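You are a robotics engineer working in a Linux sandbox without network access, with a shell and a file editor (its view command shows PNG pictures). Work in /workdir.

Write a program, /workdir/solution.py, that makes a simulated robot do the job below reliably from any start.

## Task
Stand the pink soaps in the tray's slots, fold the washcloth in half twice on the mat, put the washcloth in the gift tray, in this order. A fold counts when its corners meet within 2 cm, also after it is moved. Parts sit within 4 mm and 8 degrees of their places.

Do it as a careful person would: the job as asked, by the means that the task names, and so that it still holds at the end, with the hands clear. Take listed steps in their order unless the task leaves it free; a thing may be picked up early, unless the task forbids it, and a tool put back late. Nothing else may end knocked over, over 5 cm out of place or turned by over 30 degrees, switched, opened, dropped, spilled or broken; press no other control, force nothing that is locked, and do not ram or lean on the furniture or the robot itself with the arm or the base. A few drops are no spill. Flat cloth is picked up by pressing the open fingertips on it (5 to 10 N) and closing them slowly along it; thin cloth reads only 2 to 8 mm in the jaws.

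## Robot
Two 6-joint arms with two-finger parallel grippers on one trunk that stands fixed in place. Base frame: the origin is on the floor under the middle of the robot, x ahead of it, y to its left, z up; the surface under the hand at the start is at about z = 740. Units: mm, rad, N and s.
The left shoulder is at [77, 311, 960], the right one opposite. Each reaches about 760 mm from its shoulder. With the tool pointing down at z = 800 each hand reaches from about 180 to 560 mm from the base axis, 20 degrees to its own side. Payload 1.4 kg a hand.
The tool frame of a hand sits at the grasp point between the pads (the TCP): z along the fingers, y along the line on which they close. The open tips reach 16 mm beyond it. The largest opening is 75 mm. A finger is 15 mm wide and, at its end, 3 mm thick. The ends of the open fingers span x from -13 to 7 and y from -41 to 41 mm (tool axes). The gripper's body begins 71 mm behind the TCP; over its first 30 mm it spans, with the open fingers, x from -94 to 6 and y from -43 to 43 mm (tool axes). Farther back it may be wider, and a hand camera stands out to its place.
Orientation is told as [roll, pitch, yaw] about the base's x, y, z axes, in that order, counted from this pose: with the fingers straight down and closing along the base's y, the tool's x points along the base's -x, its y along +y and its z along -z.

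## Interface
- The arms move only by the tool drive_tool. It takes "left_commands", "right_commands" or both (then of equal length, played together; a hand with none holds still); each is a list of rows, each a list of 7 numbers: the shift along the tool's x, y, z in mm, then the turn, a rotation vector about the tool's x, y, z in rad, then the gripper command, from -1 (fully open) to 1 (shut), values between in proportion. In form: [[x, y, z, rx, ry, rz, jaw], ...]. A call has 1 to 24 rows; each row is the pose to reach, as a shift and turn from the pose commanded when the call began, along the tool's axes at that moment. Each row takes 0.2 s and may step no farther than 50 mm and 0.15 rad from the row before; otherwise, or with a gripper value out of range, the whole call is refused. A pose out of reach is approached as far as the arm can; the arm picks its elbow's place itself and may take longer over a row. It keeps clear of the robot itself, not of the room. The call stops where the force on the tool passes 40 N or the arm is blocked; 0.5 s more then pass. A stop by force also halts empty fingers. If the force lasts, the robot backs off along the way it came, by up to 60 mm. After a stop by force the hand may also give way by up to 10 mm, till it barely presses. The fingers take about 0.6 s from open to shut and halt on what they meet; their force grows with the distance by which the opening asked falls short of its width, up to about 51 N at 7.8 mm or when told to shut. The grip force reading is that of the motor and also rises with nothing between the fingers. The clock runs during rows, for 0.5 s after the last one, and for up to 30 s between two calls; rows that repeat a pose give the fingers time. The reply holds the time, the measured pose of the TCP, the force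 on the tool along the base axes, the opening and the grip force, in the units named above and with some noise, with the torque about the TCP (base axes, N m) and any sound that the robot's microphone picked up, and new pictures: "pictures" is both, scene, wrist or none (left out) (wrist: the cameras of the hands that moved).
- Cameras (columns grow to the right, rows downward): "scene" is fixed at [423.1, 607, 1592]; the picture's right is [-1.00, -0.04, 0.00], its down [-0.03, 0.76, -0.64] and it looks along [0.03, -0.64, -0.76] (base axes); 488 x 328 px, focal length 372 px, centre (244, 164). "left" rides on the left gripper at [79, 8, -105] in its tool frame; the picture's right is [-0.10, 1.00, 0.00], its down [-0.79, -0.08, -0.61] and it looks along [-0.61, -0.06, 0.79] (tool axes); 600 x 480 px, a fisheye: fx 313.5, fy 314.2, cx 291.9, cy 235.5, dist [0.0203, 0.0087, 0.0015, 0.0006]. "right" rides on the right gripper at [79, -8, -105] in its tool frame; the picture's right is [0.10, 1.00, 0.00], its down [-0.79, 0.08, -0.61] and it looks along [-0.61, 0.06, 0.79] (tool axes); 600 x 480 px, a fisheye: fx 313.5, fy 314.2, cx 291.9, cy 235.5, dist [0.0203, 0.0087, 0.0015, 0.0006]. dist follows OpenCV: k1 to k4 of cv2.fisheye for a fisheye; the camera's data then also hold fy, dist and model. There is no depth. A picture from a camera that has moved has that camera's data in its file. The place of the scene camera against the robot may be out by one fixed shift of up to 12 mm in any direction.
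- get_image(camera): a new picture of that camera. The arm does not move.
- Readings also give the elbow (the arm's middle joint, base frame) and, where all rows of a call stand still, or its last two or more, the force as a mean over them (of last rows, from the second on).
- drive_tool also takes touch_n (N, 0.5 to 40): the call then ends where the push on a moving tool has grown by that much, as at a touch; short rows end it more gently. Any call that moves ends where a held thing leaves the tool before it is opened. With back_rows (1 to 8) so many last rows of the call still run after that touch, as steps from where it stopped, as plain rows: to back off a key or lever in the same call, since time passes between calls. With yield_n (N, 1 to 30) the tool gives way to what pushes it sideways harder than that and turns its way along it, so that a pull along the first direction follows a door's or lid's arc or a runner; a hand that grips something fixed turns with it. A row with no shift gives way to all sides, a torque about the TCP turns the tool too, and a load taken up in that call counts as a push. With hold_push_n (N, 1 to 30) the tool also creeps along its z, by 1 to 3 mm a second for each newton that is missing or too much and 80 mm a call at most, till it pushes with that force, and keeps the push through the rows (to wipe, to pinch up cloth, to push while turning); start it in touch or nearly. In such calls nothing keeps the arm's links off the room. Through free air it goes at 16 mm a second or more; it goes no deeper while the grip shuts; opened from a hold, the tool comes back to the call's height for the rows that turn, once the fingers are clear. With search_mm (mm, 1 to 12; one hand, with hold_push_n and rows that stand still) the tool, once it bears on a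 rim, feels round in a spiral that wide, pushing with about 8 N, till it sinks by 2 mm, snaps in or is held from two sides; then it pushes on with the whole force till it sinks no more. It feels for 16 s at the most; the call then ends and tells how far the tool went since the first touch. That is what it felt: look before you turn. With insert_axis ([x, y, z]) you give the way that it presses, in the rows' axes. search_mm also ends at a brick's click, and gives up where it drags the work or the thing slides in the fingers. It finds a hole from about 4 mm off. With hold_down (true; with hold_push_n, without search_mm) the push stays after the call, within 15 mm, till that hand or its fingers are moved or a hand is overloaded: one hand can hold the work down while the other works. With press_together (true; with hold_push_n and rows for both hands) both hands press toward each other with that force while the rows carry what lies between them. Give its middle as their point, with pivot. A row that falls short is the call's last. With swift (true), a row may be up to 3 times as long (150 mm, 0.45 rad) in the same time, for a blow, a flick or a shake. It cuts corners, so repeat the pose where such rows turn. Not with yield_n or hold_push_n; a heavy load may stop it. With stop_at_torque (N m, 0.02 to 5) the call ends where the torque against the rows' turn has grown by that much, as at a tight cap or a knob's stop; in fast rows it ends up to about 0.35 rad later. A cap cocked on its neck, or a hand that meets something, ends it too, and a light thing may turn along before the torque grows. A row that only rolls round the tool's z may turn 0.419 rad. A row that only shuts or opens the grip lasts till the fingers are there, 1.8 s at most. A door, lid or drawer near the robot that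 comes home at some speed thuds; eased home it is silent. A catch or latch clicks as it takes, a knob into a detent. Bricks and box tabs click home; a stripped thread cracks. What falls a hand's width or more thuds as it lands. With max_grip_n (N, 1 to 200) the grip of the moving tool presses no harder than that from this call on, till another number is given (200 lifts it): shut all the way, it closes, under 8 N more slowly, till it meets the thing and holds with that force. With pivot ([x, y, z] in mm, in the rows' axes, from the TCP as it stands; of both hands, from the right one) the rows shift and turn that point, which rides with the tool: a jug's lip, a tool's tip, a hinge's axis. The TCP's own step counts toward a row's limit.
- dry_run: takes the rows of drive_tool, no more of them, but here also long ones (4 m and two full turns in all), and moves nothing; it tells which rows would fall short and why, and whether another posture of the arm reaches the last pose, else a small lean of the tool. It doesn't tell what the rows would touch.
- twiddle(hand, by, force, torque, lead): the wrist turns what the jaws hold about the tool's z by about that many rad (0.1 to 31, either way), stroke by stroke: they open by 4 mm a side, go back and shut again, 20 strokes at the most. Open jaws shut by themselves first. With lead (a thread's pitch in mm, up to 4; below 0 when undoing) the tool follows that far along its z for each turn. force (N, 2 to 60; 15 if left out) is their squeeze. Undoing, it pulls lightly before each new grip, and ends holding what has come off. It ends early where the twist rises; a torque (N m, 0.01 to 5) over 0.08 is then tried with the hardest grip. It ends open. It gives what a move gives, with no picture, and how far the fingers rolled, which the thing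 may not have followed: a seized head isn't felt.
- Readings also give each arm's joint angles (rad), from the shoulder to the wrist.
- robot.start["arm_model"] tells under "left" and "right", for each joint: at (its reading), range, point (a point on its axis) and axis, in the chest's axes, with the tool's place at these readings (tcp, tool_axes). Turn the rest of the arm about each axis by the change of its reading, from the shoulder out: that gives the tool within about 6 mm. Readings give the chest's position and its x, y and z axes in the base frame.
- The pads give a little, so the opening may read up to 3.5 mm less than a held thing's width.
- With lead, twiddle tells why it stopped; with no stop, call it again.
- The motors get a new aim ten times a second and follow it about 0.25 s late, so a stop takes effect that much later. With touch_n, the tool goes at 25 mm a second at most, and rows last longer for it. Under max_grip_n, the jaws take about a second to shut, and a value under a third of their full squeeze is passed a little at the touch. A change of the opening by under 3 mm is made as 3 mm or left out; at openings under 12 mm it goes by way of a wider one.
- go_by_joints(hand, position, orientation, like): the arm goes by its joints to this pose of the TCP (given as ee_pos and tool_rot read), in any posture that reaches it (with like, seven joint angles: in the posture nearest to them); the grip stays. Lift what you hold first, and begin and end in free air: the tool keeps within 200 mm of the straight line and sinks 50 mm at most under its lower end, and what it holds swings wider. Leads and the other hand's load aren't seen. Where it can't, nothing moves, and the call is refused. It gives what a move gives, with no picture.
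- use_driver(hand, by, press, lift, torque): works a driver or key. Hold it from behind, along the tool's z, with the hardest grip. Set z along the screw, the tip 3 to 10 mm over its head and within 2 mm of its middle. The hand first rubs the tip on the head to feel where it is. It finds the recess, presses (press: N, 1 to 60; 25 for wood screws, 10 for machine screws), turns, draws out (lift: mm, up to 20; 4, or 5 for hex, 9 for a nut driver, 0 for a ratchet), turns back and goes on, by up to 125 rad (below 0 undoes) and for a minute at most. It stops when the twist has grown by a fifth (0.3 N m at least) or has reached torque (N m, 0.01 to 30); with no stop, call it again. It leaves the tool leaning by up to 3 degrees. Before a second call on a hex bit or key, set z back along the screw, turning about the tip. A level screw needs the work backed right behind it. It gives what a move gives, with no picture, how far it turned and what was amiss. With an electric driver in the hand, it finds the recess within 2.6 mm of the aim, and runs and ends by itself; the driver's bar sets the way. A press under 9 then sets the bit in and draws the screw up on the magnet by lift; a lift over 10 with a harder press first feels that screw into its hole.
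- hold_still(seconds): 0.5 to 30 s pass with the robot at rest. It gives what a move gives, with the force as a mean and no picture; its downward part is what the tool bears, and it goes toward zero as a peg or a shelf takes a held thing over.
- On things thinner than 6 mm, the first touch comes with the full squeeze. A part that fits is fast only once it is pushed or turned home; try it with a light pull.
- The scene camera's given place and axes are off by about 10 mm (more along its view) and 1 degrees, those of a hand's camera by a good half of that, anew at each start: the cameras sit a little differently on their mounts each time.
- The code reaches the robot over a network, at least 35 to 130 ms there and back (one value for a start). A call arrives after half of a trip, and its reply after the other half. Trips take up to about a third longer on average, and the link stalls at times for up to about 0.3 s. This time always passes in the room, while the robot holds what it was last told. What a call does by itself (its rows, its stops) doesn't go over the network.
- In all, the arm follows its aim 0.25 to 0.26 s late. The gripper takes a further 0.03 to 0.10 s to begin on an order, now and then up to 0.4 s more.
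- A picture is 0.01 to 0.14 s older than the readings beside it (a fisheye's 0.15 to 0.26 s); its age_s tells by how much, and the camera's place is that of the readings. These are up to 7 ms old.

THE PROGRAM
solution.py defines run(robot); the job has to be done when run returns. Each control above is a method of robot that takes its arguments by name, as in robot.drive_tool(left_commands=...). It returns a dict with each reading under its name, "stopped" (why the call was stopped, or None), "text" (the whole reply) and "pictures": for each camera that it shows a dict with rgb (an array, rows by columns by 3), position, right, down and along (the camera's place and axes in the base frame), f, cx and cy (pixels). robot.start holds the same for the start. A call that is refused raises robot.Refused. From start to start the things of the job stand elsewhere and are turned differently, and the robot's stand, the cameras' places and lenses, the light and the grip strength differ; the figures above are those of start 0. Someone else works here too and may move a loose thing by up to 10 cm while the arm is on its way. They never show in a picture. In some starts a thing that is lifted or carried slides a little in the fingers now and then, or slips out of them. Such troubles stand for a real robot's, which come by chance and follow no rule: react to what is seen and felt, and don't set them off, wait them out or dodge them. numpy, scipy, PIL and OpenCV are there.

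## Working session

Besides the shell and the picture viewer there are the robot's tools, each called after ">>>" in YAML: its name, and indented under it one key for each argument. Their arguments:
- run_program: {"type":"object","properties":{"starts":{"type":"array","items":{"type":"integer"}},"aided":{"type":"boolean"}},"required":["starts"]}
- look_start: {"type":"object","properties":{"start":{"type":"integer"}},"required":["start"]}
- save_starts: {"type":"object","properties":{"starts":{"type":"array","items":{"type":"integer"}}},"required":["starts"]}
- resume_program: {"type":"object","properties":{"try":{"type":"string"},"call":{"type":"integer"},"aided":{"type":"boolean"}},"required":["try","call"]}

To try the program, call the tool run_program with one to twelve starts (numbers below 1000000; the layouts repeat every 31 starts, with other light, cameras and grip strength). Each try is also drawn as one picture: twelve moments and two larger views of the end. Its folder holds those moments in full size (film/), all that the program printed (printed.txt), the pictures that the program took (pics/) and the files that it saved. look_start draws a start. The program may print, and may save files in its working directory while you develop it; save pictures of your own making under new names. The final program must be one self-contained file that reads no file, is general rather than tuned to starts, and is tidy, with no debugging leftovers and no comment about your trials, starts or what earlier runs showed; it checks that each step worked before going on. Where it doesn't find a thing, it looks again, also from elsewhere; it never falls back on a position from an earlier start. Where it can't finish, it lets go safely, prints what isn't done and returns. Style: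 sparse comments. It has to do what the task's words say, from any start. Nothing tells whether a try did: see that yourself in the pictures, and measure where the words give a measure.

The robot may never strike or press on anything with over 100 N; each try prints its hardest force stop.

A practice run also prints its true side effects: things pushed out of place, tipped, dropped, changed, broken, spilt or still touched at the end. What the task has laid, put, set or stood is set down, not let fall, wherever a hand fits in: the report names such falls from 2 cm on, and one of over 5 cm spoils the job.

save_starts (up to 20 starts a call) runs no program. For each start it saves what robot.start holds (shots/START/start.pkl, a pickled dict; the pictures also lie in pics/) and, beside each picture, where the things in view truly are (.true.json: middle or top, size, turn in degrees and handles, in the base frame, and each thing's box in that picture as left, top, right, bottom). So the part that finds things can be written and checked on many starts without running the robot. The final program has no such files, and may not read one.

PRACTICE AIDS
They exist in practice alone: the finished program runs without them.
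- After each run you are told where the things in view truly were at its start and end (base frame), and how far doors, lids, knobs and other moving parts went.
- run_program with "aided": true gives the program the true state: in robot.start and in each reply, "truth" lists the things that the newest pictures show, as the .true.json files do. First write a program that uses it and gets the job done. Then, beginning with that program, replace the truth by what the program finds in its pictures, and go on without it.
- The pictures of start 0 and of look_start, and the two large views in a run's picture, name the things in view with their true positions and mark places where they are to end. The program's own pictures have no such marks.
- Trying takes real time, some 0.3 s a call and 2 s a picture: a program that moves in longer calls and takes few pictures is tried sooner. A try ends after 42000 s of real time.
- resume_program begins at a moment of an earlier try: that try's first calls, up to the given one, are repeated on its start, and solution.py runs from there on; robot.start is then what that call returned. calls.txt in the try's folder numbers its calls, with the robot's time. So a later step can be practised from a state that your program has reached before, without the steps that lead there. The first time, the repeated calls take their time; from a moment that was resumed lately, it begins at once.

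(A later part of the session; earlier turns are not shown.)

```bash
cd /workdir && cat src/f_cloth_plan.py src/e_cloth_sight.py src/h_main.py
```

```text
# ---------------------------------------------------------------- planning the hands' ways with the cloth

LEANS = np.radians([-20, -10, 0, 10, 20, 30, 40, 46, 52])
# Cloth is set down this far short of its place, so that being dragged there draws it smooth.
RUN_UP = 60.0
DRAG_HALF = np.array([170.0, 90.0])
FIRST_FOLD_OFFSET = 5.5
SECOND_FOLD_LANDING = 102.0
# The inner layer creeps out in the second fold; set back by this much at the end that is carried, it does so at both ends alike.
END_LEDGE = 11.0
# A narrow ledge along the open side shows where the bottom layer ends.
SIDE_LEDGE = 2.0


class Grip:
    """A way of taking cloth. The fingers are set down `opening` apart within a `tolerance`, press with `force` and shut on `layers`.

    With a tilt, the outer finger stands lower, on the mat, and sweeps the cloth's end up to the inner one.
    The hand may take so many `turns` about the vertical, and `stiffness` is the cost of twisting what it holds.
    The stops head from the inner finger to the outer one.
    """

    def __init__(self, opening, force, tilt, layers, tolerance, release=45, bracing=0.0, turns=2, stiffness=8.0):
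        self.opening, self.force, self.tilt, self.layers, self.tolerance = opening, force, tilt, layers, tolerance
        self.release, self.bracing = release, bracing
        self.turn, self.lean = np.array(list(itertools.product(np.arange(turns) * 2 * np.pi / turns, LEANS))).T
        twist, askew = np.abs(wrap(self.turn - self.turn[:, None])), np.abs(wrap(self.turn, np.pi))[:, None]
        self.change = stiffness * (3 * twist ** 2 + (self.lean - self.lean[:, None]) ** 2) + 2 * askew ** 2
        self.change[(twist > 1.7) | (askew > 0.6)] = np.inf

    def postures(self, stops):
        """For each way of holding the hand, the stops as rows of x, y, z, yaw, lean and roll."""
        x, y, z, closing = np.moveaxis(stops, -1, 0)[..., None, :]
        turn, lean = self.turn[:, None], self.lean[:, None]
        return np.stack(np.broadcast_arrays(x, y, z, closing + turn - np.pi / 2, lean, -self.tilt * np.cos(turn)), -1)

    def opened(self, row, width):
        """The row from which the fingers, at that width, shut onto the given one."""
        if not self.tilt:
            return row
        return row + np.r_[direction(self.outward(row)) * (max(width, 8) / 2 - 4), np.sin(self.tilt) * max(width, 8) / 2, 0, 0, 0]

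    @staticmethod
    def outward(row):
        return row[3] - np.sign(row[5]) * np.pi / 2

    def slide(self, arm, row):
        """How far the fingers are, sideways, from where they would shut onto a row."""
        return at_height(arm.tip - to_world(fingers_at(self.opened(row, arm.width)), FINGERTIP), 0)

    def snag(self, mat, stops):
        """From 0 to 1, how likely the outer finger is to run into the mat's edge."""
        def inset(reach):
            points = stops[..., :3] + reach * np.concatenate([direction(stops[..., 3]), 0 * stops[..., :1]], -1)
            return MAT_HALF - np.abs(to_local(mat, points)[..., :2]).max(-1)

        return np.clip(np.minimum(18 - inset(self.opening - 4), 22 + inset(4)) / 15, 0, 1) ** 2


CORNER_GRIP = Grip(50, 7, 0.1, 1, 6, bracing=0.3, turns=12, stiffness=0.12)
EDGE_GRIP = Grip(45, 7, 0.0, 1, 1.0)
END_GRIP = Grip(62, 6, 0.14, 2, 8, release=40, bracing=0.45)
STACK_GRIP = Grip(58, 7, 0.22, 4, 8, release=46, bracing=0.45)
STROKE = Grip(30, 3, 0.0, 2, 20)
TOP_GRIP = Grip(54, 10, 0.0, 3, 8, turns=12, stiffness=0.12)
WALL_GRIP = Grip(30, 0, 0.0, 0, 2, stiffness=1000.0)


def fingers_at(rows):
    """The tool's poses with the lowest edge of the shut fingertips at these rows."""
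    R = rot_z(rows[..., 3]) @ rot_x(rows[..., 5]) @ rot_y(-rows[..., 4]) @ TOOL_DOWN
    return rows[..., :3] - turned(R, FINGERTIP) + 7.5 * np.abs(R[..., 2:, 0]) * UP, R


def raised(row, by):
    return row + np.r_[by * UP, 0, 0, 0]


def in_between(rows, count=4):
    marks = np.linspace(0, len(rows) - 1, count * (len(rows) - 1) + 1)
    return np.array([np.interp(marks, np.arange(len(rows)), column) for column in rows.T]).T


class Task:
    """What one hand is to do: take the cloth and lift it through some stops, then lead it through others."""

    def __init__(self, arm, grip, take, lead):
        self.arm, self.grip, self.start = arm, grip, take[..., 0, :]
        self.take, self.lead = grip.postures(take), grip.postures(lead)
        self.take_costs, self.lead_costs = self.strain(self.take), self.strain(self.lead)

    def strain(self, rows):
        margin = self.arm.margin(fingers_at(rows)).min(-1)
        return np.where(margin > 0.06, 0.5 * self.grip.lean ** 2 + 4 * np.maximum(0.35 - margin, 0), np.inf)

    def cost(self):
        return ((self.take_costs[..., :, None] + self.grip.change).min(-2) + self.lead_costs).min(-1)

    def routes(self, rig, things, count):
        """The easiest routes that are in reach and clear of things: cost, rows and joint angles."""
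        arm, grip, found = self.arm, self.grip, []
        costs = self.take_costs[:, None] + grip.change + self.lead_costs
        for _ in range(12 * count):
            take, lead = np.unravel_index(costs.argmin(), costs.shape)
            if len(found) == count or costs[take, lead] > 6:
                break
            rows = np.vstack([self.take[take], self.lead[lead]])
            bearing = np.unwrap(heading(rows[:, :2] - arm_base(arm.side)[:2]))
            rows[:, 3] = bearing + wrap(rows[:, 3] - bearing)
            start = grip.opened(rows[0], grip.opening)
            q = arm.joints(fingers_at(np.vstack([raised(start, 70), start, in_between(rows), raised(rows[-1], 70)])))
            fine = joint_margin(q) > 0.03
            if fine.all():
                centres, radii = arm.body(q, grip.opening)
                fine = rig.room((centres + np.where(radii > 0, 0, 18)[:, None] * UP, radii), things) > 4
                fine &= rig.room((centres, radii), things, floor=0) > 4
            if fine.all():
                found.append((costs[take, lead], rows, q))
                costs[np.ix_(grip.turn == grip.turn[take], grip.turn == grip.turn[lead])] += 0.3
            if not fine[:2].all():
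                costs[take] = np.inf
            if not fine[-4:].all():
                costs[:, lead] = np.inf
            costs[take, lead] = np.inf
        return found


def joint_cost(tasks):
    """The cost of two hands' tasks, with what it costs where one hand is in the other arm's way."""
    cost = sum(task.cost() for task in tasks)
    for mine, other in (tasks, tasks[::-1]):
        base = arm_base(other.arm.side)[:2]
        for rows in ("take", "lead"):
            hand, reach = (getattr(task, rows)[..., 0, :, :2] - base for task in (mine, other))
            along = np.clip((hand * reach).sum(-1) / (reach * reach).sum(-1), 0, 1)
            cost = cost + np.maximum(190 - norm(hand - along[..., None] * reach).min(-1), 0) / 40
    return cost


def plan_tasks(rig, tasks, things):
    """The easiest routes for one hand or for two at once: their cost and each arm's rows; None if there are none."""
    choices = [task.routes(rig, things, 1 if len(tasks) == 1 else 8) for task in tasks]
    for choice in sorted(itertools.product(*choices), key=lambda routes: sum(route[0] for route in routes)):
        joints = {task.arm: route[2] for task, route in zip(tasks, choice)}
        if rig.gap({**rig.rests, **joints}).min() > 30:
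            return sum(route[0] for route in choice), {task.arm: route[1] for task, route in zip(tasks, choice)}
    return None


def cheapest(count, options, costs):
    order = np.argsort(costs)[:count]
    return options[order], costs[order]


def best_plan(rig, options, costs, tasks_for, things, tries=25):
    """Of the cheapest options, the first that the hands can carry out: its cost, itself and their rows; None if none."""
    for index in np.argsort(costs)[:tries]:
        plan = plan_tasks(rig, tasks_for(options[index]), things) if np.isfinite(costs[index]) else None
        if plan:
            note('  plan', getattr(options[index], 'name', options[index]), 'cost', costs[index], plan[0], [(a.name, np.degrees(r[[0, -1], 3:5]).round().tolist()) for a, r in plan[1].items()])  #dev
            return costs[index], options[index], plan[1]
    return None


def corner_stops(corner, lift):
    place, inward, _ = corner
    return placed([*place[:2], inward, 1], [[30, 0, 0, np.pi], [30, 0, lift, np.pi]], place[2])


def spreading(arm, corner, flat, hand):
    """A corner's way while the cloth is hung up by two and laid out along the frame's x axis.

    The cloth turns over unless the frame is of the given hand.
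    """
    way = [(-RUN_UP - 140, 116, 275), (-RUN_UP - 115, 116, 225), (-RUN_UP - 35, 116, 150), (20, 118, 75), (115, 122, 28), (115, 122, 12)]
    lead = placed(flat, [(x, arm.side * y, z, arm.side * np.pi / 4) for x, y, z in way])
    lead[..., 3] += np.pi * (np.asarray(flat)[..., 3:] != hand)
    return Task(arm, CORNER_GRIP, corner_stops(corner, 110), lead)


def dragging(arm, grip, corner, frame, lift):
    """The way of a part of the cloth by which one hand draws the rest along the frame's x axis."""
    way = [(DRAG_HALF[0] - 20 - lift, lift), (DRAG_HALF[0] - 10 - 0.5 * lift, 0.5 * lift), (DRAG_HALF[0], 14)]
    return Task(arm, grip, corner_stops(corner, min(lift, 110)), placed(frame, [(x, 0, z, 0) for x, z in way]))


def first_fold(arm, flat, half):
    """Lifted by the ends of its middle line, the cloth hangs doubled; it is laid along the frame's x axis."""
    x, y = -FIRST_FOLD_OFFSET, arm.side * (CLOTH_HALF - 18)
    take = placed(flat, [(x, y, 0, 0), (x, y, 150, 0)])
    way = [(-125, 150), (-110, 122), (-55, 85), (5, 46), (54, 12)]
    return Task(arm, EDGE_GRIP, take, placed(half, [(along, y, z, 0) for along, z in way]))


def second_fold(arm, half, farther=0.0):
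    """The end on the frame's y axis is carried over in an arc onto the other."""
    arc = [(4 + 86 * np.cos(t), 86 * np.sin(t)) for t in np.radians([25, 55, 90, 125, 150])]
    stops = placed(half, [(-8, y, z, np.pi / 2) for y, z in [(CLOTH_HALF - 44, 0)] + arc + [(-SECOND_FOLD_LANDING - farther, 26)]])
    return Task(arm, END_GRIP, stops[..., :2, :], stops[..., 2:, :])


def trailing(first, last, behind=70.0):
    """Stops from one to another along which what trails the fingers follows them smoothly, and the cost of its bends."""
    first, last = (stop[..., None, :] for stop in np.broadcast_arrays(first, last))
    (a, u), (b, v) = ((stop[..., :2] - behind * direction(stop[..., 3]), direction(stop[..., 3])) for stop in (first, last))
    t, span = np.linspace(0, 1, 8)[:, None], norm(b - a)[..., None]
    points = a + (3 - 2 * t) * t ** 2 * (b - a) + span * t * (1 - t) * ((1 - t) * u - t * v)
    tangents = unit(6 * t * (1 - t) * (b - a) + span * ((1 - t) * (1 - 3 * t) * u - t * (2 - 3 * t) * v))
    stops = np.concatenate([points + behind * tangents, first[..., 2:3] + t * (last - first)[..., 2:3], heading(tangents)[..., None]], -1)
    return stops, 3.5 * (wrap(np.diff(heading(tangents))) ** 2).sum(-1)


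def stowing_stops(quarter, bed, tray):
    take = placed(quarter, [(0, y, height, np.pi / 2) for y, height in ((29, 0), (29, 18), (36, 44))])
    return take, placed(bed, [(0, y, height, np.pi / 2) for y, height in ((-30, 41), (10, 28), (34, 16), (34, 8))], tray[0][2] + TRAY_FLOOR)


def stowing_cost(arm, quarter, bed, tray):
    take, lead = stowing_stops(quarter, bed, tray)
    return Task(arm, STACK_GRIP, take, lead).cost() + trailing(take[..., -1, :], lead[..., 0, :])[1]


def into_tray(arm, quarter, bed, tray):
    """The stack is drawn by its closed end over the rim or the soaps into the tray. Its layers would part if it hung."""
    take, lead = stowing_stops(quarter, bed, tray)
    way = trailing(take[-1], lead[0])[0][1:-1]
    x, y, _ = to_local(tray, way[:, :3]).T
    way[:, 2] += np.interp(box_distance(x - SLOT_X, y, [SLOT_HALF[0], BED_HALF[1]]), [55, 90], [28, 0])
    return Task(arm, STACK_GRIP, take, np.vstack([way, lead]))


# ---------------------------------------------------------------- seeing the cloth
# A frame of the cloth is [x, y, heading, hand]; hand is 1, or -1 where its y axis is mirrored.
# A stop of the fingers is [x, y, z, the heading along which they close].

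CLOTH_HALF = 137.75
FLAT, HALF, QUARTER = CLOTH_HALF * np.array([[1, 1], [0.5, 1], [0.5, 0.5]])
LAYER = 6.0
HEM = 1.0


def direction(angle):
    return np.stack([np.cos(angle), np.sin(angle)], -1)


def placed(frames, stops, z=MAT_Z):
    """Stops that are given in the cloth's frame, in the base frame; for one frame or many."""
    x, y, turn, hand = np.moveaxis(np.asarray(frames, float), -1, 0)[..., None]
    a, b, height, closing = np.asarray(stops, float).T
    c, s = np.cos(turn), np.sin(turn)
    return np.stack(np.broadcast_arrays(x + c * a - s * hand * b, y + s * a + c * hand * b, z + height, turn + hand * closing), -1)


def spots(frame, xy, z):
    """Points that are given in the cloth's frame, in the base frame."""
    xy = np.asarray(xy, float)
    return placed(frame, np.pad(xy.reshape(-1, 2), ((0, 0), (0, 2))), z)[:, :3].reshape(*xy.shape[:-1], 3)


def moved(frames, along=0.0, across=0.0, turn=0.0, hand=1):
    """Frames shifted along their own axes, turned and mirrored."""
    stop = placed(frames, [[along, across, 0, turn]])[..., 0, :]
    return np.stack([stop[..., 0], stop[..., 1], stop[..., 3], np.asarray(frames)[..., 3] * hand], -1)


def in_frame(frame, points):
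    out = direction(frame[2])
    return (points - frame[:2]) @ np.array([out, frame[3] * out[::-1] * [-1, 1]]).T


def rim(half, step=8.0, inset=10.0):
    """Stops round a rectangle, heading out of it; and for each the side that it is on."""
    stops = []
    for side in range(4):
        out, reach, span = direction(side * np.pi / 2), half[side % 2], half[1 - side % 2] - inset
        stops += [[*(reach * out + t * out[::-1] * [-1, 1]), 0, side * np.pi / 2] for t in np.linspace(-span, span, int(2 * span / step) + 1)]
    return np.array(stops), np.round(np.array(stops)[:, 3] / (np.pi / 2)).astype(int)


def edges_across(view, points):
    """For strips of points that run out of the cloth: the index at which its top layer ends, and at which all of it does."""
    seen = ndimage.minimum_filter1d(view.look_up(view.open, points).min(-1) > 0.9, 13)
    cloth = view.look_up(view.yellow(), points).mean(-1) > 0.5
    slope = ndimage.gaussian_filter1d(view.look_up(np.log(view.grey + 2), points).mean(-1), 2.0, order=1)
    sharp = np.abs(slope - ndimage.median_filter(slope, (1, 41))) * seen
    peaks = (sharp > max(0.007, 7 * np.median(sharp))) & (sharp == ndimage.maximum_filter1d(sharp, 9))
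    found = np.full((len(points), 2), np.nan)
    for ends, rims, inside, visible in zip(found, peaks, cloth, seen):
        outer = np.argmax(~inside & visible) - 4
        if outer > 20 and visible[outer - 20:outer].all():
            ends[:] = min([*np.nonzero(rims)[0], outer]), outer
    return found


def line_start(along, across):
    """Where the straight line begins that most of these points lie on."""
    known = np.isfinite(across)
    if known.mean() < 0.5:
        raise Surprise("a corner of the washcloth can't be made out")
    slopes = np.linspace(-0.25, 0.25, 51)[:, None]
    starts = across[known] - slopes * along[known]
    middles = np.median(starts, axis=1, keepdims=True)
    return middles[np.argmin(np.minimum(np.abs(starts - middles), 1.5).mean(1) + 2 * np.abs(slopes[:, 0])), 0]


def corner_layers(view, frame, corner, z):
    """From a view straight down on a corner of the cloth: where in the frame its top layer ends, and where all layers do."""
    out, across = np.sign(corner), np.arange(-48, 30, 0.25)
    top, outer = np.array(corner, float), np.array(corner, float)
    for first in (30, 9):
        along = first + np.arange(0, 40, 4.0)
        for k in (0, 1):
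            inward = along[:, None, None] + np.arange(-4, 4.1, 0.5)
            strips = np.broadcast_arrays(corner[k] + out[k] * across[:, None], top[1 - k] - out[1 - k] * inward)[::1 - 2 * k]
            ends = across[0] + 0.25 * edges_across(view, spots(frame, np.stack(strips, -1), z))
            top[k], outer[k] = (corner[k] + out[k] * (line_start(along, end) - HEM) for end in ends.T)
    return top, outer


def edge_end(view, frame, corner, z, k):
    """Follow the outline along the edge that faces the frame's axis k toward a corner: where does it first turn off?"""
    out, steps = np.sign(corner), np.arange(-45, 35, 0.25)
    strips = np.broadcast_arrays(steps, steps[:, None])[::1 - 2 * k]
    points = spots(frame, corner + out * np.stack(strips, -1), z)
    labels = ndimage.label(cv2.morphologyEx(np.uint8(view.look_up(view.yellow(), points) > 0.5), cv2.MORPH_OPEN, disc(3)))[0]
    cloth = (labels == labels[0, 0]) & (labels > 0)
    if not cloth.any() or cloth[-1].any() or cloth[:, -1].any():
        raise Surprise("a corner of the washcloth can't be made out")
    reach = np.where(cloth, steps, -99).max(1)
    score = ndimage.uniform_filter1d(reach, 5) + 0.7 * steps
    last = score[:np.argmax(np.maximum.accumulate(score) - score > 0.8) + 1].argmax()
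    return corner + out * (np.array([reach[max(last - 8, 0)], steps[last] + 1])[::1 - 2 * k] - HEM)


class Outline:
    """The cloth as seen from above in some views, at the height of its edges."""

    def __init__(self, views, near, z):
        self.grid, self.z = Grid(near, np.array([320, 320]), 1.25), z
        points = self.grid.points(z)
        seen = np.array([view.look_up(view.open, points) for view in views]) > 0.99
        share = np.where(seen, [view.look_up(view.yellow(), points) for view in views], 1).min(0) * seen.any(0)
        labels, count = ndimage.label(cv2.morphologyEx((share > 0.5).astype(np.uint8), cv2.MORPH_OPEN, disc(2)))
        if count == 0:
            raise Surprise("the washcloth was not found")
        self.mask = ndimage.binary_fill_holes(labels == np.bincount(labels.ravel())[1:].argmax() + 1)
        self.depth = ndimage.distance_transform_edt(self.mask) * self.grid.step
        self.area = self.mask.sum() * self.grid.step ** 2
        self.centre = self.grid.xy[self.mask].mean(0)
        contour = max(cv2.findContours(self.mask.astype(np.uint8), cv2.RETR_EXTERNAL, cv2.CHAIN_APPROX_NONE)[0], key=len)[:, 0, ::-1]
        self.whole = ndimage.minimum_filter(seen.any(0), 7, mode="constant")[tuple(contour.T)].mean() > 0.99
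        contour = ndimage.gaussian_filter1d(self.grid.place(contour), 1.5, axis=0, mode="wrap")
        length = np.r_[0, np.cumsum(norm(np.diff(contour, axis=0)))]
        self.contour = np.array([np.interp(np.arange(0, length[-1]), length, axis) for axis in contour.T]).T

    def beyond(self, stops, reach=30.0):
        """How far beyond each stop, along its heading, the cloth ends."""
        steps = np.arange(0.25 - reach, reach, 0.5)[:, None]
        return 0.5 * self.grid.read(self.mask, stops[:, None, :2] + steps * direction(stops[:, 3])[:, None]).sum(1) - reach

    def fit(self, frame, stops):
        """The frame in which the stops lie on the outline, and how far that is from each."""
        slopes = np.c_[direction(stops[:, 3]), stops[:, 0] * np.sin(stops[:, 3]) - stops[:, 1] * np.cos(stops[:, 3])]
        for scale in (20, 10, 5, 3, 2, 2):
            miss = self.beyond(placed(frame, stops))
            weights = 1 / np.sqrt(1 + (miss / scale) ** 2)
            frame = moved(frame, *np.linalg.lstsq(slopes * weights[:, None], miss * weights, rcond=1e-4)[0])
        return frame, self.beyond(placed(frame, stops))

    def extremes(self):
        """The four points of the outline that span the most."""
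        hull = cv2.convexHull(self.contour[::3].astype(np.float32))[:, 0]
        spans = hull - hull[:, None]
        areas = spans[:, :, None, 0] * spans[:, None, :, 1] - spans[:, :, None, 1] * spans[:, None, :, 0]
        i, j = np.unravel_index(np.ptp(areas, axis=2).argmax(), areas.shape[:2])
        return hull[[i, j, areas[i, j].argmax(), areas[i, j].argmin()]]

    def flat_frame(self, guess):
        """The frame of a cloth that lies about as guessed; None unless it is smooth all round."""
        frame, miss = self.fit(np.r_[self.centre, guess[2:]], rim(FLAT, 4, 14)[0])
        miss = ndimage.median_filter(miss, 7, mode="wrap")
        note('  flat?', frame, np.percentile(miss, [0, 4, 50, 96, 100]))  #dev
        return frame if miss.min() > -7 and miss.max() < 9 else None

    def folded_frame(self, guess, half, creases):
        """The frame of a folded cloth that lies about as guessed, laid along its creases; and how far each side is off."""
        stops, side = rim(half, 5, 22)
        frame = np.r_[self.centre, guess[2:]]
        for _ in range(2):
            frame = self.fit(frame, stops[np.isin(side, creases)])[0]
            miss = self.beyond(placed(frame, stops))
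            off = np.array([np.median(miss[side == k]) for k in range(4)])
        note('  folded?', frame, off, [np.percentile(miss[side == k], [5, 95]).round().tolist() for k in range(4)])  #dev
        return frame, off

    def corners(self):
        """What may be corners of the cloth: place, heading into the cloth and doubt, the likeliest first."""
        def chord(first, last):
            return np.roll(self.contour, -last, axis=0) - np.roll(self.contour, -first, axis=0)

        def between(a, b):
            return np.abs(wrap(heading(a) - heading(b)))

        ahead, behind = unit(chord(6, 26)), unit(chord(-6, -26))
        inward = unit(ahead + behind)
        obtuse, blunt = between(ahead, behind) - np.pi / 2, np.abs(between(chord(0, 9), chord(0, -9)) - between(ahead, behind))
        askew = np.minimum(np.abs(between(chord(6, 100), chord(-6, -100)) - np.pi / 2), 0.5)
        doubt = 0.3 * obtuse + 2.5 * np.maximum(obtuse, 0) + blunt + 2.5 * askew
        doubt += 1.5 * np.minimum(norm(self.contour[:, None] - self.extremes()).min(1) / 30, 1)
        doubt[self.grid.read(self.depth, self.contour + 25 * inward) < 8] = np.inf
        best = np.nonzero((doubt == ndimage.minimum_filter1d(doubt, 61, mode="wrap")) & (doubt < 4.5))[0]
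        return [(at_height(self.contour[i], MAT_Z), heading(inward[i]), doubt[i]) for i in best[np.argsort(doubt[best])]]

    def agrees_with(self, view):
        """Whether a later view shows the cloth in the same place."""
        points = self.grid.points(self.z)
        there = (self.depth > 8) & view.sees(points)
        return there.sum() < 300 or view.look_up(np.maximum(view.yellow(), 1 - view.lit), points)[there].mean() > 0.93


# ---------------------------------------------------------------- the job

def run(robot):
    rig = Rig(robot)
    soaps = Soaps(rig)
    cloth = Washcloth(rig, soaps)
    try:
        Survey(rig).run()
        soaps.run()
        note('SOAPS DONE')  #dev
        cloth.run()
        note('CLOTH DONE', cloth_truth(rig))  #dev
        print("Done.")
    except (Trouble, robot.Refused) as trouble:
        note('TROUBLE', trouble)  #dev
        steps = ["standing the soaps in the slots", "folding the washcloth", "laying it in the tray"]
        print("Not done: %s (%s)." % (", ".join(steps[len(soaps.filled) == len(SLOT_YS):]), trouble))
    for step in (soaps.stand_aside, rig.draw_back, lambda: rig.park(*rig.arms)):
        with contextlib.suppress(Trouble, robot.Refused):
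            step()
```

```bash
cd /workdir && cat src/d_soaps.py
```

```text
# ---------------------------------------------------------------- planning the soaps' ways

HOVER = 60.0
SOAP_GRIP_N = 30
GRASP_KINDS = [(across, lean) for across in (0, 1) for lean in np.radians(np.arange(-50, 66, 5))]
STANDING_TWINS = rot_z(np.array([0, np.pi]))
LYING_TWINS = np.array([rot_y(a) @ twin for a in np.arange(4) * np.pi / 2 for twin in STANDING_TWINS])


def grasp_on_soap(across, lean):
    """The tool's pose in the soap's frame, with the fingers on its broad faces or across its width."""
    R = hand_turn(across * np.pi / 2, lean)
    return np.array([0, 0, 20.0]) - 9 * R[:, 2] * [1, 1, 0], R


def grasp_width(across):
    return 2 * SOAP_HALF[1 - across]


def slot_pose(tray, index):
    """Where a soap is when it stands in a slot."""
    return compose(tray, (np.array([SLOT_X, SLOT_YS[index], TRAY_FLOOR + SOAP_HALF[2]]), np.eye(3)))


def tray_box(tray):
    return Box(compose(tray, (UP * TRAY_HEIGHT / 2, np.eye(3))), [*TRAY_HALF, TRAY_HEIGHT / 2])


def grasp_costs(rig, arm, places, twins, grasp, width, things):
    """How awkward a grasp is at each twin of each place of a soap."""
    p, R = np.array([place[0] for place in places]), np.array([place[1] for place in places])
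    pose = compose((p[:, None], R[:, None] @ twins), grasp)
    low, high = (arm.joints(shifted(pose, z * UP)) for z in (0, HOVER))
    margin = np.minimum(joint_margin(low), joint_margin(high))
    costs, fine = np.full(margin.shape, np.inf), margin > 0.04
    if fine.any():
        things = [*things, rig.waiting(rig.other(arm))]
        centres, radii = arm.body(low[fine], width + 20, NO_LOAD)
        room = np.minimum(rig.room((centres + np.where(radii > 0, 0, 9)[:, None] * UP, radii), things),
                          rig.room(arm.body(high[fine], width + 20, NO_LOAD), things))
        cost = 0.6 * np.arccos(-grasp[1][2, 2]) ** 2 + 8 * np.maximum(0.3 - margin[fine], 0) + 0.4 * np.maximum(9 - room, 0)
        costs[fine] = np.where(room > 3, cost + width / 300, np.inf)
    return costs


def reach_costs(rig, trays):
    """How awkward the worst slot is to get at, for each of some poses of the tray."""
    slots = [slot_pose(tray, i) for tray in trays for i in range(len(SLOT_YS))]
    rims = [Box(tray_box(trays[0]).pose, [900, 900, TRAY_HEIGHT / 2])]
    costs = [grasp_costs(rig, arm, slots, STANDING_TWINS, grasp_on_soap(*kind), grasp_width(kind[0]), rims).min(1) for arm in rig.arms for kind in GRASP_KINDS]
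    return np.min(costs, axis=0).reshape(len(trays), -1).max(1)


def resting_places(mat, things):
    """Free, level places on the bench where a soap can be stood on its way."""
    places = []
    for x, y in itertools.product(np.arange(-130, 240, 35), np.arange(-400, 300, 35)):
        centre, edge = to_world(mat, [x, y, 0]), max(abs(x), abs(y)) - MAT_HALF
        if abs(edge) > 32 and all(thing.gap(at_height(centre, 750)) > 52 for thing in things):
            centre[2] = (MAT_Z if edge < 0 else TABLE_Z) + SOAP_HALF[2]
            places += [(centre, rot_z(yaw)) for yaw in np.arange(6) * np.pi / 6]
    return places


class Ways:
    """The easiest ways into one slot, straight or by standing a soap down and taking it anew."""

    def __init__(self, rig, slot, things):
        self.rig, self.things = rig, things
        self.places = [slot] + resting_places(rig.mat, things)
        self.grasps = [(arm, grasp_on_soap(*kind), grasp_width(kind[0])) for arm in rig.arms for kind in GRASP_KINDS]
        costs = np.array([grasp_costs(rig, arm, self.places, STANDING_TWINS, *rest, things).min(1) for arm, *rest in self.grasps])
        self.from_place = np.r_[0.0, np.full(len(self.places) - 1, np.inf)]
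        for _ in range(3):
            self.from_place[1:] = 2.0 + (costs[:, 1:] + (costs + self.from_place).min(1)[:, None]).min(0)
        self.from_grasp = (costs + self.from_place).min(1)

    def pick(self, soap, things, blocked):
        """The whole cost, the arm, the twin of the soap's pose, the grasp on that and its width. Poses like the blocked ones cost more."""
        twins = STANDING_TWINS if abs(soap[1][2, 1]) < 0.7 else LYING_TWINS
        costs = np.array([grasp_costs(self.rig, arm, [soap], twins, *rest, things)[0] for arm, *rest in self.grasps])
        costs += self.from_grasp[:, None]
        turns = soap[1] @ twins @ np.array([grasp[1] for _, grasp, _ in self.grasps])[:, None]
        for p, R in blocked:
            costs += 3 * (norm(p - soap[0]) < 60) * ((turns * R).sum((-1, -2)) > 2.3)
        index, twin = np.unravel_index(costs.argmin(), costs.shape)
        arm, grasp, width = self.grasps[index]
        return costs.min(), arm, (soap[0], soap[1] @ twins[twin]), grasp, width

    def place(self, arm, grasp, width):
        """Where to stand a soap that is held so, and whether that is the slot; None if nowhere."""
        costs = grasp_costs(self.rig, arm, self.places, STANDING_TWINS, grasp, width, self.things) + np.minimum(self.from_place, 50)[:, None]
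        index, twin = np.unravel_index(costs.argmin(), costs.shape)
        centre, R = self.places[index]
        return ((centre, R @ STANDING_TWINS[twin]), index == 0) if np.isfinite(costs.min()) else None


# ---------------------------------------------------------------- the soaps

SLOT_DEPTH = TRAY_HEIGHT - TRAY_FLOOR
# A soap stands either on its slot's floor or, wedged, well over this height above it.
SEATED = 5.5
SLOT_SEARCH = [(0, 0), (0, 0), (2.5, 0), (-2.5, 0), (0, 2), (0, -2), (5, 0), (-5, 0), (2.5, 2), (-2.5, -2), (2.5, -2), (-2.5, 2)]


class Soaps:
    """Stands the soaps in the tray's slots."""

    def __init__(self, rig):
        self.rig = rig
        self.tray, self.filled, self.loose, self.heaps = None, [], [], []
        self.held = self.grasp = self.pattern = self.scene = None
        self.blocked = []

    def run(self):
        surprises = 0
        self.take_stock()
        while len(self.filled) < len(SLOT_YS):
            try:
                self.advance()
                if len(self.filled) == len(SLOT_YS):
                    self.inspect_tray()
            except Surprise as surprise:
                note('SURPRISE', surprise)  #dev
                surprises += 1
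                if surprises > 14:
                    raise Trouble(str(surprise))
                self.take_stock()

    def things(self, without=None):
        soaps = [slot_pose(self.tray, i) for i in self.filled] + [soap for soap in self.loose if soap is not without]
        return [tray_box(self.tray)] + self.heaps + [Box(soap, SOAP_HALF) for soap in soaps]

    def inspect_tray(self):
        """Find the tray and which of its slots are filled; gives the views taken."""
        rig = self.rig
        rig.park(*rig.arms)
        self.scene = rig.scene_view()
        views = [self.scene]
        first = find_tray(views, self.tray, self.filled)
        spots = [pose[0] for pose in (first and first.pose, self.tray) if pose]
        for spot in spots + [to_world(rig.mat, [x, -290, 0]) for x in (0, 150, -100)]:
            close = rig.look(rig.right, at_height(spot, 765), 320, 3, 140)
            views += close
            fit = find_tray(close, self.tray, self.filled) if close else None
            keep_views('tray', views, fit and fit.pose)  #dev
            if fit:
                snap_fit('tray', fit, 260, 1)  #dev
                self.tray = fit.pose
                covered = [i for i in range(len(SLOT_YS)) if self.slot_is_covered(close, i)]
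                self.filled = [i for i in covered if i in self.filled or self.rise(self.slanting_view(i), i) < SEATED]
                note('tray', show_pose(self.tray), fit.support, fit.in_sight, self.filled)  #dev
                rig.park(*rig.arms)
                return views
        raise Trouble("the tray was not found")

    def check_tray(self):
        """Inspect the tray if the scene camera shows wood in other places than it did."""
        views, points = (self.scene, self.rig.scene_view()), Grid(self.tray[0], 220, 4).points(TABLE_Z + TRAY_HEIGHT / 2)
        clear = np.all([view.look_up(view.open * view.lit * (1 - view.yellow()), points) > 0.9 for view in views], axis=0)
        before, now = (view.look_up(view.wood(), points) for view in views)
        changed = ndimage.binary_opening(clear & (np.abs(now - before) > 0.7), iterations=1)
        note('  tray?', changed.sum(), (clear & (before > 0.5)).sum())  #dev
        if changed.sum() > 150:
            self.inspect_tray()

    def refit_tray(self, view, filled):
        return Fit([view], functools.partial(tray_model, filled=filled), self.tray, [4, 4, 1.5, 0.005, 0.005, 0.02], (10, 6, 4, 3, 3))

    def confirm_tray(self, view):
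        """The tray's pose as a close view shows it."""
        fit = self.refit_tray(view, self.filled)
        note('tray seen', diff(fit.pose, self.tray), fit.support, fit.in_sight)  #dev
        if fit.support < max(25, 0.25 * fit.in_sight):
            raise Surprise("the tray is no longer where it was")
        return fit.pose

    def slanting_view(self, slot):
        rig, soap = self.rig, slot_pose(self.tray, slot)
        arm = rig.nearer_arm(soap[0])
        side = at_height(unit(arm_base(arm.side)[:2] - soap[0][:2]), 1)
        return rig.look_from(arm, soap[0], unit(side), Box(soap, SOAP_HALF + 15).corners(), 815)

    def rise(self, view, slot):
        """How far from its proper height the soap in a slot stands; the slot's depth if it doesn't show in it."""
        home = slot_pose(self.refit_tray(view, self.filled + [slot]).pose, slot)
        fits = [Fit([view], soap_top_model, shifted(home, z * UP), [1, 0.7, 8, 0.02, 0.03, 0.02], (10, 7, 4, 3, 3), home[1]) for z in (0, SLOT_DEPTH / 2, SLOT_DEPTH)]
        fit = max(fits, key=lambda fit: fit.support)
        keep_views('rise', [view], self.tray, self.filled, slot)  #dev
        note('  rise', slot, diff(fit.pose, home), [(round(f.pose[0][2] - home[0][2], 1), int(f.support), int(f.in_sight)) for f in fits])  #dev
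        return abs(fit.pose[0][2] - home[0][2]) if fit.support >= 22 else SLOT_DEPTH

    def slot_is_covered(self, views, index):
        soap = slot_pose(self.tray, index)
        points = to_world(soap, np.array(list(itertools.product((-20, 0, 20), (-7, 7), (8, 22)))))[None]
        cover = hull(views, [soap_mask(view, norm(view.pose[0] - soap[0])) for view in views], points, 0.5).mean()
        note('  slot cover', index, cover)  #dev
        return cover > 0.65

    def take_stock(self):
        rig = self.rig
        views = self.inspect_tray()
        wanted = len(SLOT_YS) - len(self.filled) - (self.held is not None)
        outlooks = [(rig.left, -80, 270), (rig.left, 90, 260), (rig.left, 0, 60), (rig.right, 120, -60), (rig.right, -80, -200), (rig.left, 0, 420)]
        for count, (arm, x, y) in enumerate(outlooks):
            rig.park(rig.other(arm))
            views += rig.look(arm, to_world(rig.mat, [x, y, 20]), 330, 2, 110)
            if count:
                self.loose = [soap for soap in find_soaps(views) if all(norm(soap[0] - slot_pose(self.tray, i)[0]) > 20 for i in self.filled)]
                if len(self.loose) >= wanted:
                    break
        keep_views('stock', views, self.tray, self.loose)  #dev
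        self.heaps = [find_heap(views, [view.yellow() for view in views], 785),
                      find_heap(views, [without_holes(view.green() * view.open) for view in views], 772)]
        note('heaps', [int(h.mask.sum() * 25) for h in self.heaps])  #dev

    def advance(self):
        """Bring one soap into a slot, or a step nearer to it."""
        rig = self.rig
        if not self.loose and self.held is None:
            raise Surprise("no more soaps were found")
        if self.held is None and reach_costs(rig, [self.tray])[0] > 1.5:
            self.draw_tray_nearer()
        empty = [i for i in range(len(SLOT_YS)) if i not in self.filled]
        for slot in sorted(empty, key=lambda i: -norm(slot_pose(self.tray, i)[0] - arm_base(-1))):
            ways = Ways(rig, slot_pose(self.tray, slot), self.things())
            if self.held is not None:
                break
            picks = [ways.pick(soap, self.things(soap), self.blocked) for soap in self.loose]
            best = int(np.argmin([pick[0] for pick in picks]))
            if np.isfinite(picks[best][0]):
                note('PICK slot', slot, picks[best][0], picks[best][1].name, show_pose(picks[best][2]), picks[best][4], np.degrees(np.arccos(-picks[best][3][1][2, 2])))  #dev
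                self.loose.pop(best)
                self.take(*picks[best][1:])
                ways.things = self.things()
                break
        else:
            raise Trouble("no soap can be brought to the slots that are still empty")
        arm, width, in_hand = self.held
        target = ways.place(arm, inverse(in_hand), width) or ways.place(arm, self.grasp, width)
        if target is None:
            raise Trouble("there is nowhere to stand the soap that is held")
        note('PLACE', show_pose(target[0]), target[1])  #dev
        if target[1]:
            self.insert(target[0], slot)
        else:
            self.stand_down(target[0])

    def draw_tray_nearer(self):
        """Draw the tray by a wall, as little as it takes for the hands to reach all its slots."""
        rig, steps = self.rig, np.arange(-60, 61, 10)
        frame = np.r_[self.tray[0][:2], heading(self.tray[1][:, 0]), 1]
        moves = np.array(list(itertools.product(steps, steps, np.radians([-20, -10, 0, 10, 20]), [0])))
        rims = placed(frame + moves, rim(TRAY_HALF, 30, 0)[0], TABLE_Z + 15)[..., :3]
        on_mat = np.maximum(MAT_HALF - np.abs(to_local(rig.mat, rims)[..., :2]).max(-1), 0).max(-1)
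        trays = [(at_height(goal, self.tray[0][2]), rot_z(goal[2])) for goal in frame + moves]
        costs = reach_costs(rig, trays) + (norm(moves[:, :2]) / 40) ** 6 + np.abs(moves[:, 2]) + on_mat / 20
        room = rig.room((rims, 0), self.heaps + [Box(soap, SOAP_HALF) for soap in self.loose], floor=0)
        best = np.argmin(np.where(room > 5, costs, np.inf))
        x, y = TRAY_HALF - TRAY_WALL / 2
        walls = [(-x, 0, 0, 0)] + [(BED_X, side * y, 0, np.pi / 2) for side in (-1, 1)]
        tasks = [Task(arm, WALL_GRIP, *placed([frame, frame + moves[best]], [wall], TABLE_Z + 15)) for arm in rig.arms for wall in walls]
        plan = best_plan(rig, tasks, [task.cost() for task in tasks], lambda task: [task], self.things()[1:])
        note('DRAW TRAY', moves[best], costs[best], plan and plan[2])  #dev
        if plan and moves[best].any():
            arm = plan[1].arm
            start, end = zip(*fingers_at(plan[2][arm]))
            rig.park(rig.other(arm))
            rig.swing({arm: arm.joints(shifted(start, HOVER * UP))}, {arm: WALL_GRIP.opening})
            self.confirm_tray(rig.view(arm))
            self.grip(arm, start, TRAY_WALL)
            rig.follow({arm: [end]}, 8)
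            rig.stay([arm], 4, {arm: WALL_GRIP.opening})
            self.withdraw(arm, end)
            self.tray = trays[best]
            self.take_stock()

    def take(self, arm, soap, grasp, width):
        rig = self.rig
        rig.park(rig.other(arm))
        rig.swing({arm: arm.joints(shifted(compose(soap, grasp), HOVER * UP))}, {arm: width + 20})
        view = rig.view(arm)
        fit = fit_resting_soap([view], soap, 4, (14, 9, 6, 4, 3, 3))
        keep_views('hover', [view], soap)  #dev
        if fit is None or norm(fit.pose[0] - soap[0]) > 12:
            raise Surprise("a soap is no longer where it was")
        note('hover', diff(fit.pose, soap), fit.support, fit.in_sight, fit.cover)  #dev
        soap = fit.pose
        pose = compose(soap, grasp)
        self.grip(arm, pose, width)
        close = rig.view(arm)
        keep_views('closed', [close], arm.pose, soap, grasp)  #dev
        guess = Pattern(view, soap).follow(close, compose(arm.pose, self.squared(compose(inverse(arm.pose), soap), grasp)), arm.pose[1], turns=False)
        fit = Fit([close.unmasked()], soap_model, guess, [0.7, 0.5, 0.7, 0.003, 0.004, 0.003], (4, 3, 3), arm.pose[1])
        note('in hand', diff(fit.pose, soap), fit.support)  #dev
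        self.grasp, self.pattern = grasp, Pattern(close, fit.pose)
        self.hold(arm, width, compose(inverse(arm.pose), fit.pose))
        self.withdraw(arm, pose)
        self.check_grip()

    def grip(self, arm, pose, width):
        rig = self.rig
        rig.settle({arm: shifted(pose, 32 * UP)}, 1.5)
        if rig.miss(arm, pose) > 8 or not rig.follow({arm: [pose]}, 14) or arm.pose[0][2] > pose[0][2] + 9:
            self.blocked.append(pose)
            self.withdraw(arm, pose)
            raise Surprise("the fingers met something on their way down")
        rig.stay([arm], 6, {arm: [0] * 6}, max_grip_n=SOAP_GRIP_N)
        note('gripped', arm.width, diff(arm.pose, pose))  #dev
        if abs(arm.width - width + 1) > 4:
            rig.stay([arm], 3, {arm: min(arm.width + 20, FULL_OPENING)})
            self.withdraw(arm, pose)
            raise Surprise("the fingers missed what they were to take")

    @staticmethod
    def squared(in_hand, grasp):
        """A soap's pose in the hand once the fingers have centred it and turned it to their faces."""
        ideal = inverse(grasp)[1]
        return in_hand[0] * [1, 0, 1], rot_y(rotvec(in_hand[1] @ ideal.T)[1]) @ ideal

    def hold(self, arm, width, in_hand):
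        self.held, arm.load = (arm, width, in_hand), Box(in_hand, SOAP_HALF).corners()

    def withdraw(self, arm, pose):
        self.rig.follow({arm: [shifted(pose, HOVER * UP)]}, 18, pushes={arm: np.zeros(3)})

    def check_grip(self):
        arm, width, _ = self.held
        if abs(arm.width - width + 1) > 4:
            self.held, arm.load = None, NO_LOAD
            self.rig.stay([arm], 3, {arm: FULL_OPENING})
            raise Surprise("a soap slipped out of the fingers")

    def measure_held(self):
        """Look at the soap in the hand; gives the view."""
        self.check_grip()
        arm, width, in_hand = self.held
        view = self.rig.view(arm)
        keep_views('over', [view], arm.pose, in_hand, self.tray)  #dev
        self.hold(arm, width, compose(inverse(arm.pose), self.pattern.follow(view, compose(arm.pose, in_hand), arm.pose[1])))
        return view

    def hover_over(self, target):
        """Carry the soap over a place and look at both."""
        arm, _, in_hand = self.held
        self.rig.swing({arm: arm.joints(shifted(compose(target, inverse(in_hand)), HOVER * UP))})
        return self.measure_held()

    def let_go(self, pose):
        arm, width, _ = self.held
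        self.rig.stay([arm], 4, {arm: width + 14}, {arm: np.zeros(3)})
        self.held, arm.load = None, NO_LOAD
        self.withdraw(arm, pose)

    def stand_down(self, target):
        rig, arm = self.rig, self.held[0]
        view = self.hover_over(target)
        around = Grid(target[0], 30, 3).points(TABLE_Z + 2)
        if view.look_up((1 - view.plain()) * view.lit * view.open, around).mean() > 0.2:
            raise Surprise("something lies where a soap was to be stood")
        pose = compose(target, inverse(self.held[2]))
        rig.follow({arm: [shifted(pose, 10 * UP)]}, 18)
        rig.follow({arm: [pose]}, 6, pushes={arm: -2.5 * UP})
        soap = compose(arm.pose, self.held[2])
        note('stood', diff(soap, target))  #dev
        self.let_go(pose)
        self.loose.append((at_height(soap[0], target[0][2]), rot_z(heading(soap[1][:, 0]))))

    def stand_aside(self):
        """Stand a soap that is still held on a free place."""
        if self.held is not None:
            arm, width, in_hand = self.held
            places = resting_places(self.rig.mat, self.things())
            costs = grasp_costs(self.rig, arm, places, STANDING_TWINS, inverse(in_hand), width, self.things())
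            index, twin = np.unravel_index(costs.argmin(), costs.shape)
            if np.isfinite(costs.min()):
                self.stand_down((places[index][0], places[index][1] @ STANDING_TWINS[twin]))

    def insert(self, target, slot):
        rig, (arm, width, _) = self.rig, self.held
        for offset in SLOT_SEARCH:
            tray = self.confirm_tray(self.hover_over(target))
            place = compose(compose(tray, compose(inverse(self.tray), target)), (np.array([*offset, 0.0]), np.eye(3)))
            in_hand = self.held[2]
            pose = compose(place, inverse(in_hand))
            if not self.lower_into_slot(arm, pose):
                self.withdraw(arm, pose)
                continue
            self.check_grip()
            self.let_go(pose)
            rise = self.rise(rig.view(arm), slot)
            if rise >= SEATED:
                rise = min(rise, self.rise(self.slanting_view(slot), slot))
            if rise < SEATED:
                self.filled.append(slot)
                return
            note('SITS HIGH')  #dev
            pose = shifted(pose, rise * UP)
            rig.park(rig.other(arm))
            rig.swing({arm: arm.joints(shifted(pose, HOVER * UP))}, {arm: width + 20})
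            self.grip(arm, pose, width)
            self.hold(arm, width, in_hand)
            self.withdraw(arm, pose)
            break
        self.stand_aside()
        raise Surprise("a soap does not go into its slot")

    def lower_into_slot(self, arm, pose):
        """Whether the soap gets past the slot's rim and down to its floor."""
        rig = self.rig
        rig.settle({arm: shifted(pose, (SLOT_DEPTH + 5) * UP)}, 0.7, 4)
        if rig.miss(arm, pose) > 8:
            return False
        for height, push, slack in ((SLOT_DEPTH - 12, 0, 6.5), (0, 3, 5)):
            went = rig.follow({arm: [shifted(pose, height * UP)]}, 6, pushes={arm: -push * UP})
            note('seated' if push else 'entering', arm.pose[0] - pose[0], arm.force)  #dev
            if not went or arm.pose[0][2] > pose[0][2] + height + slack:
                return False
        return True
```

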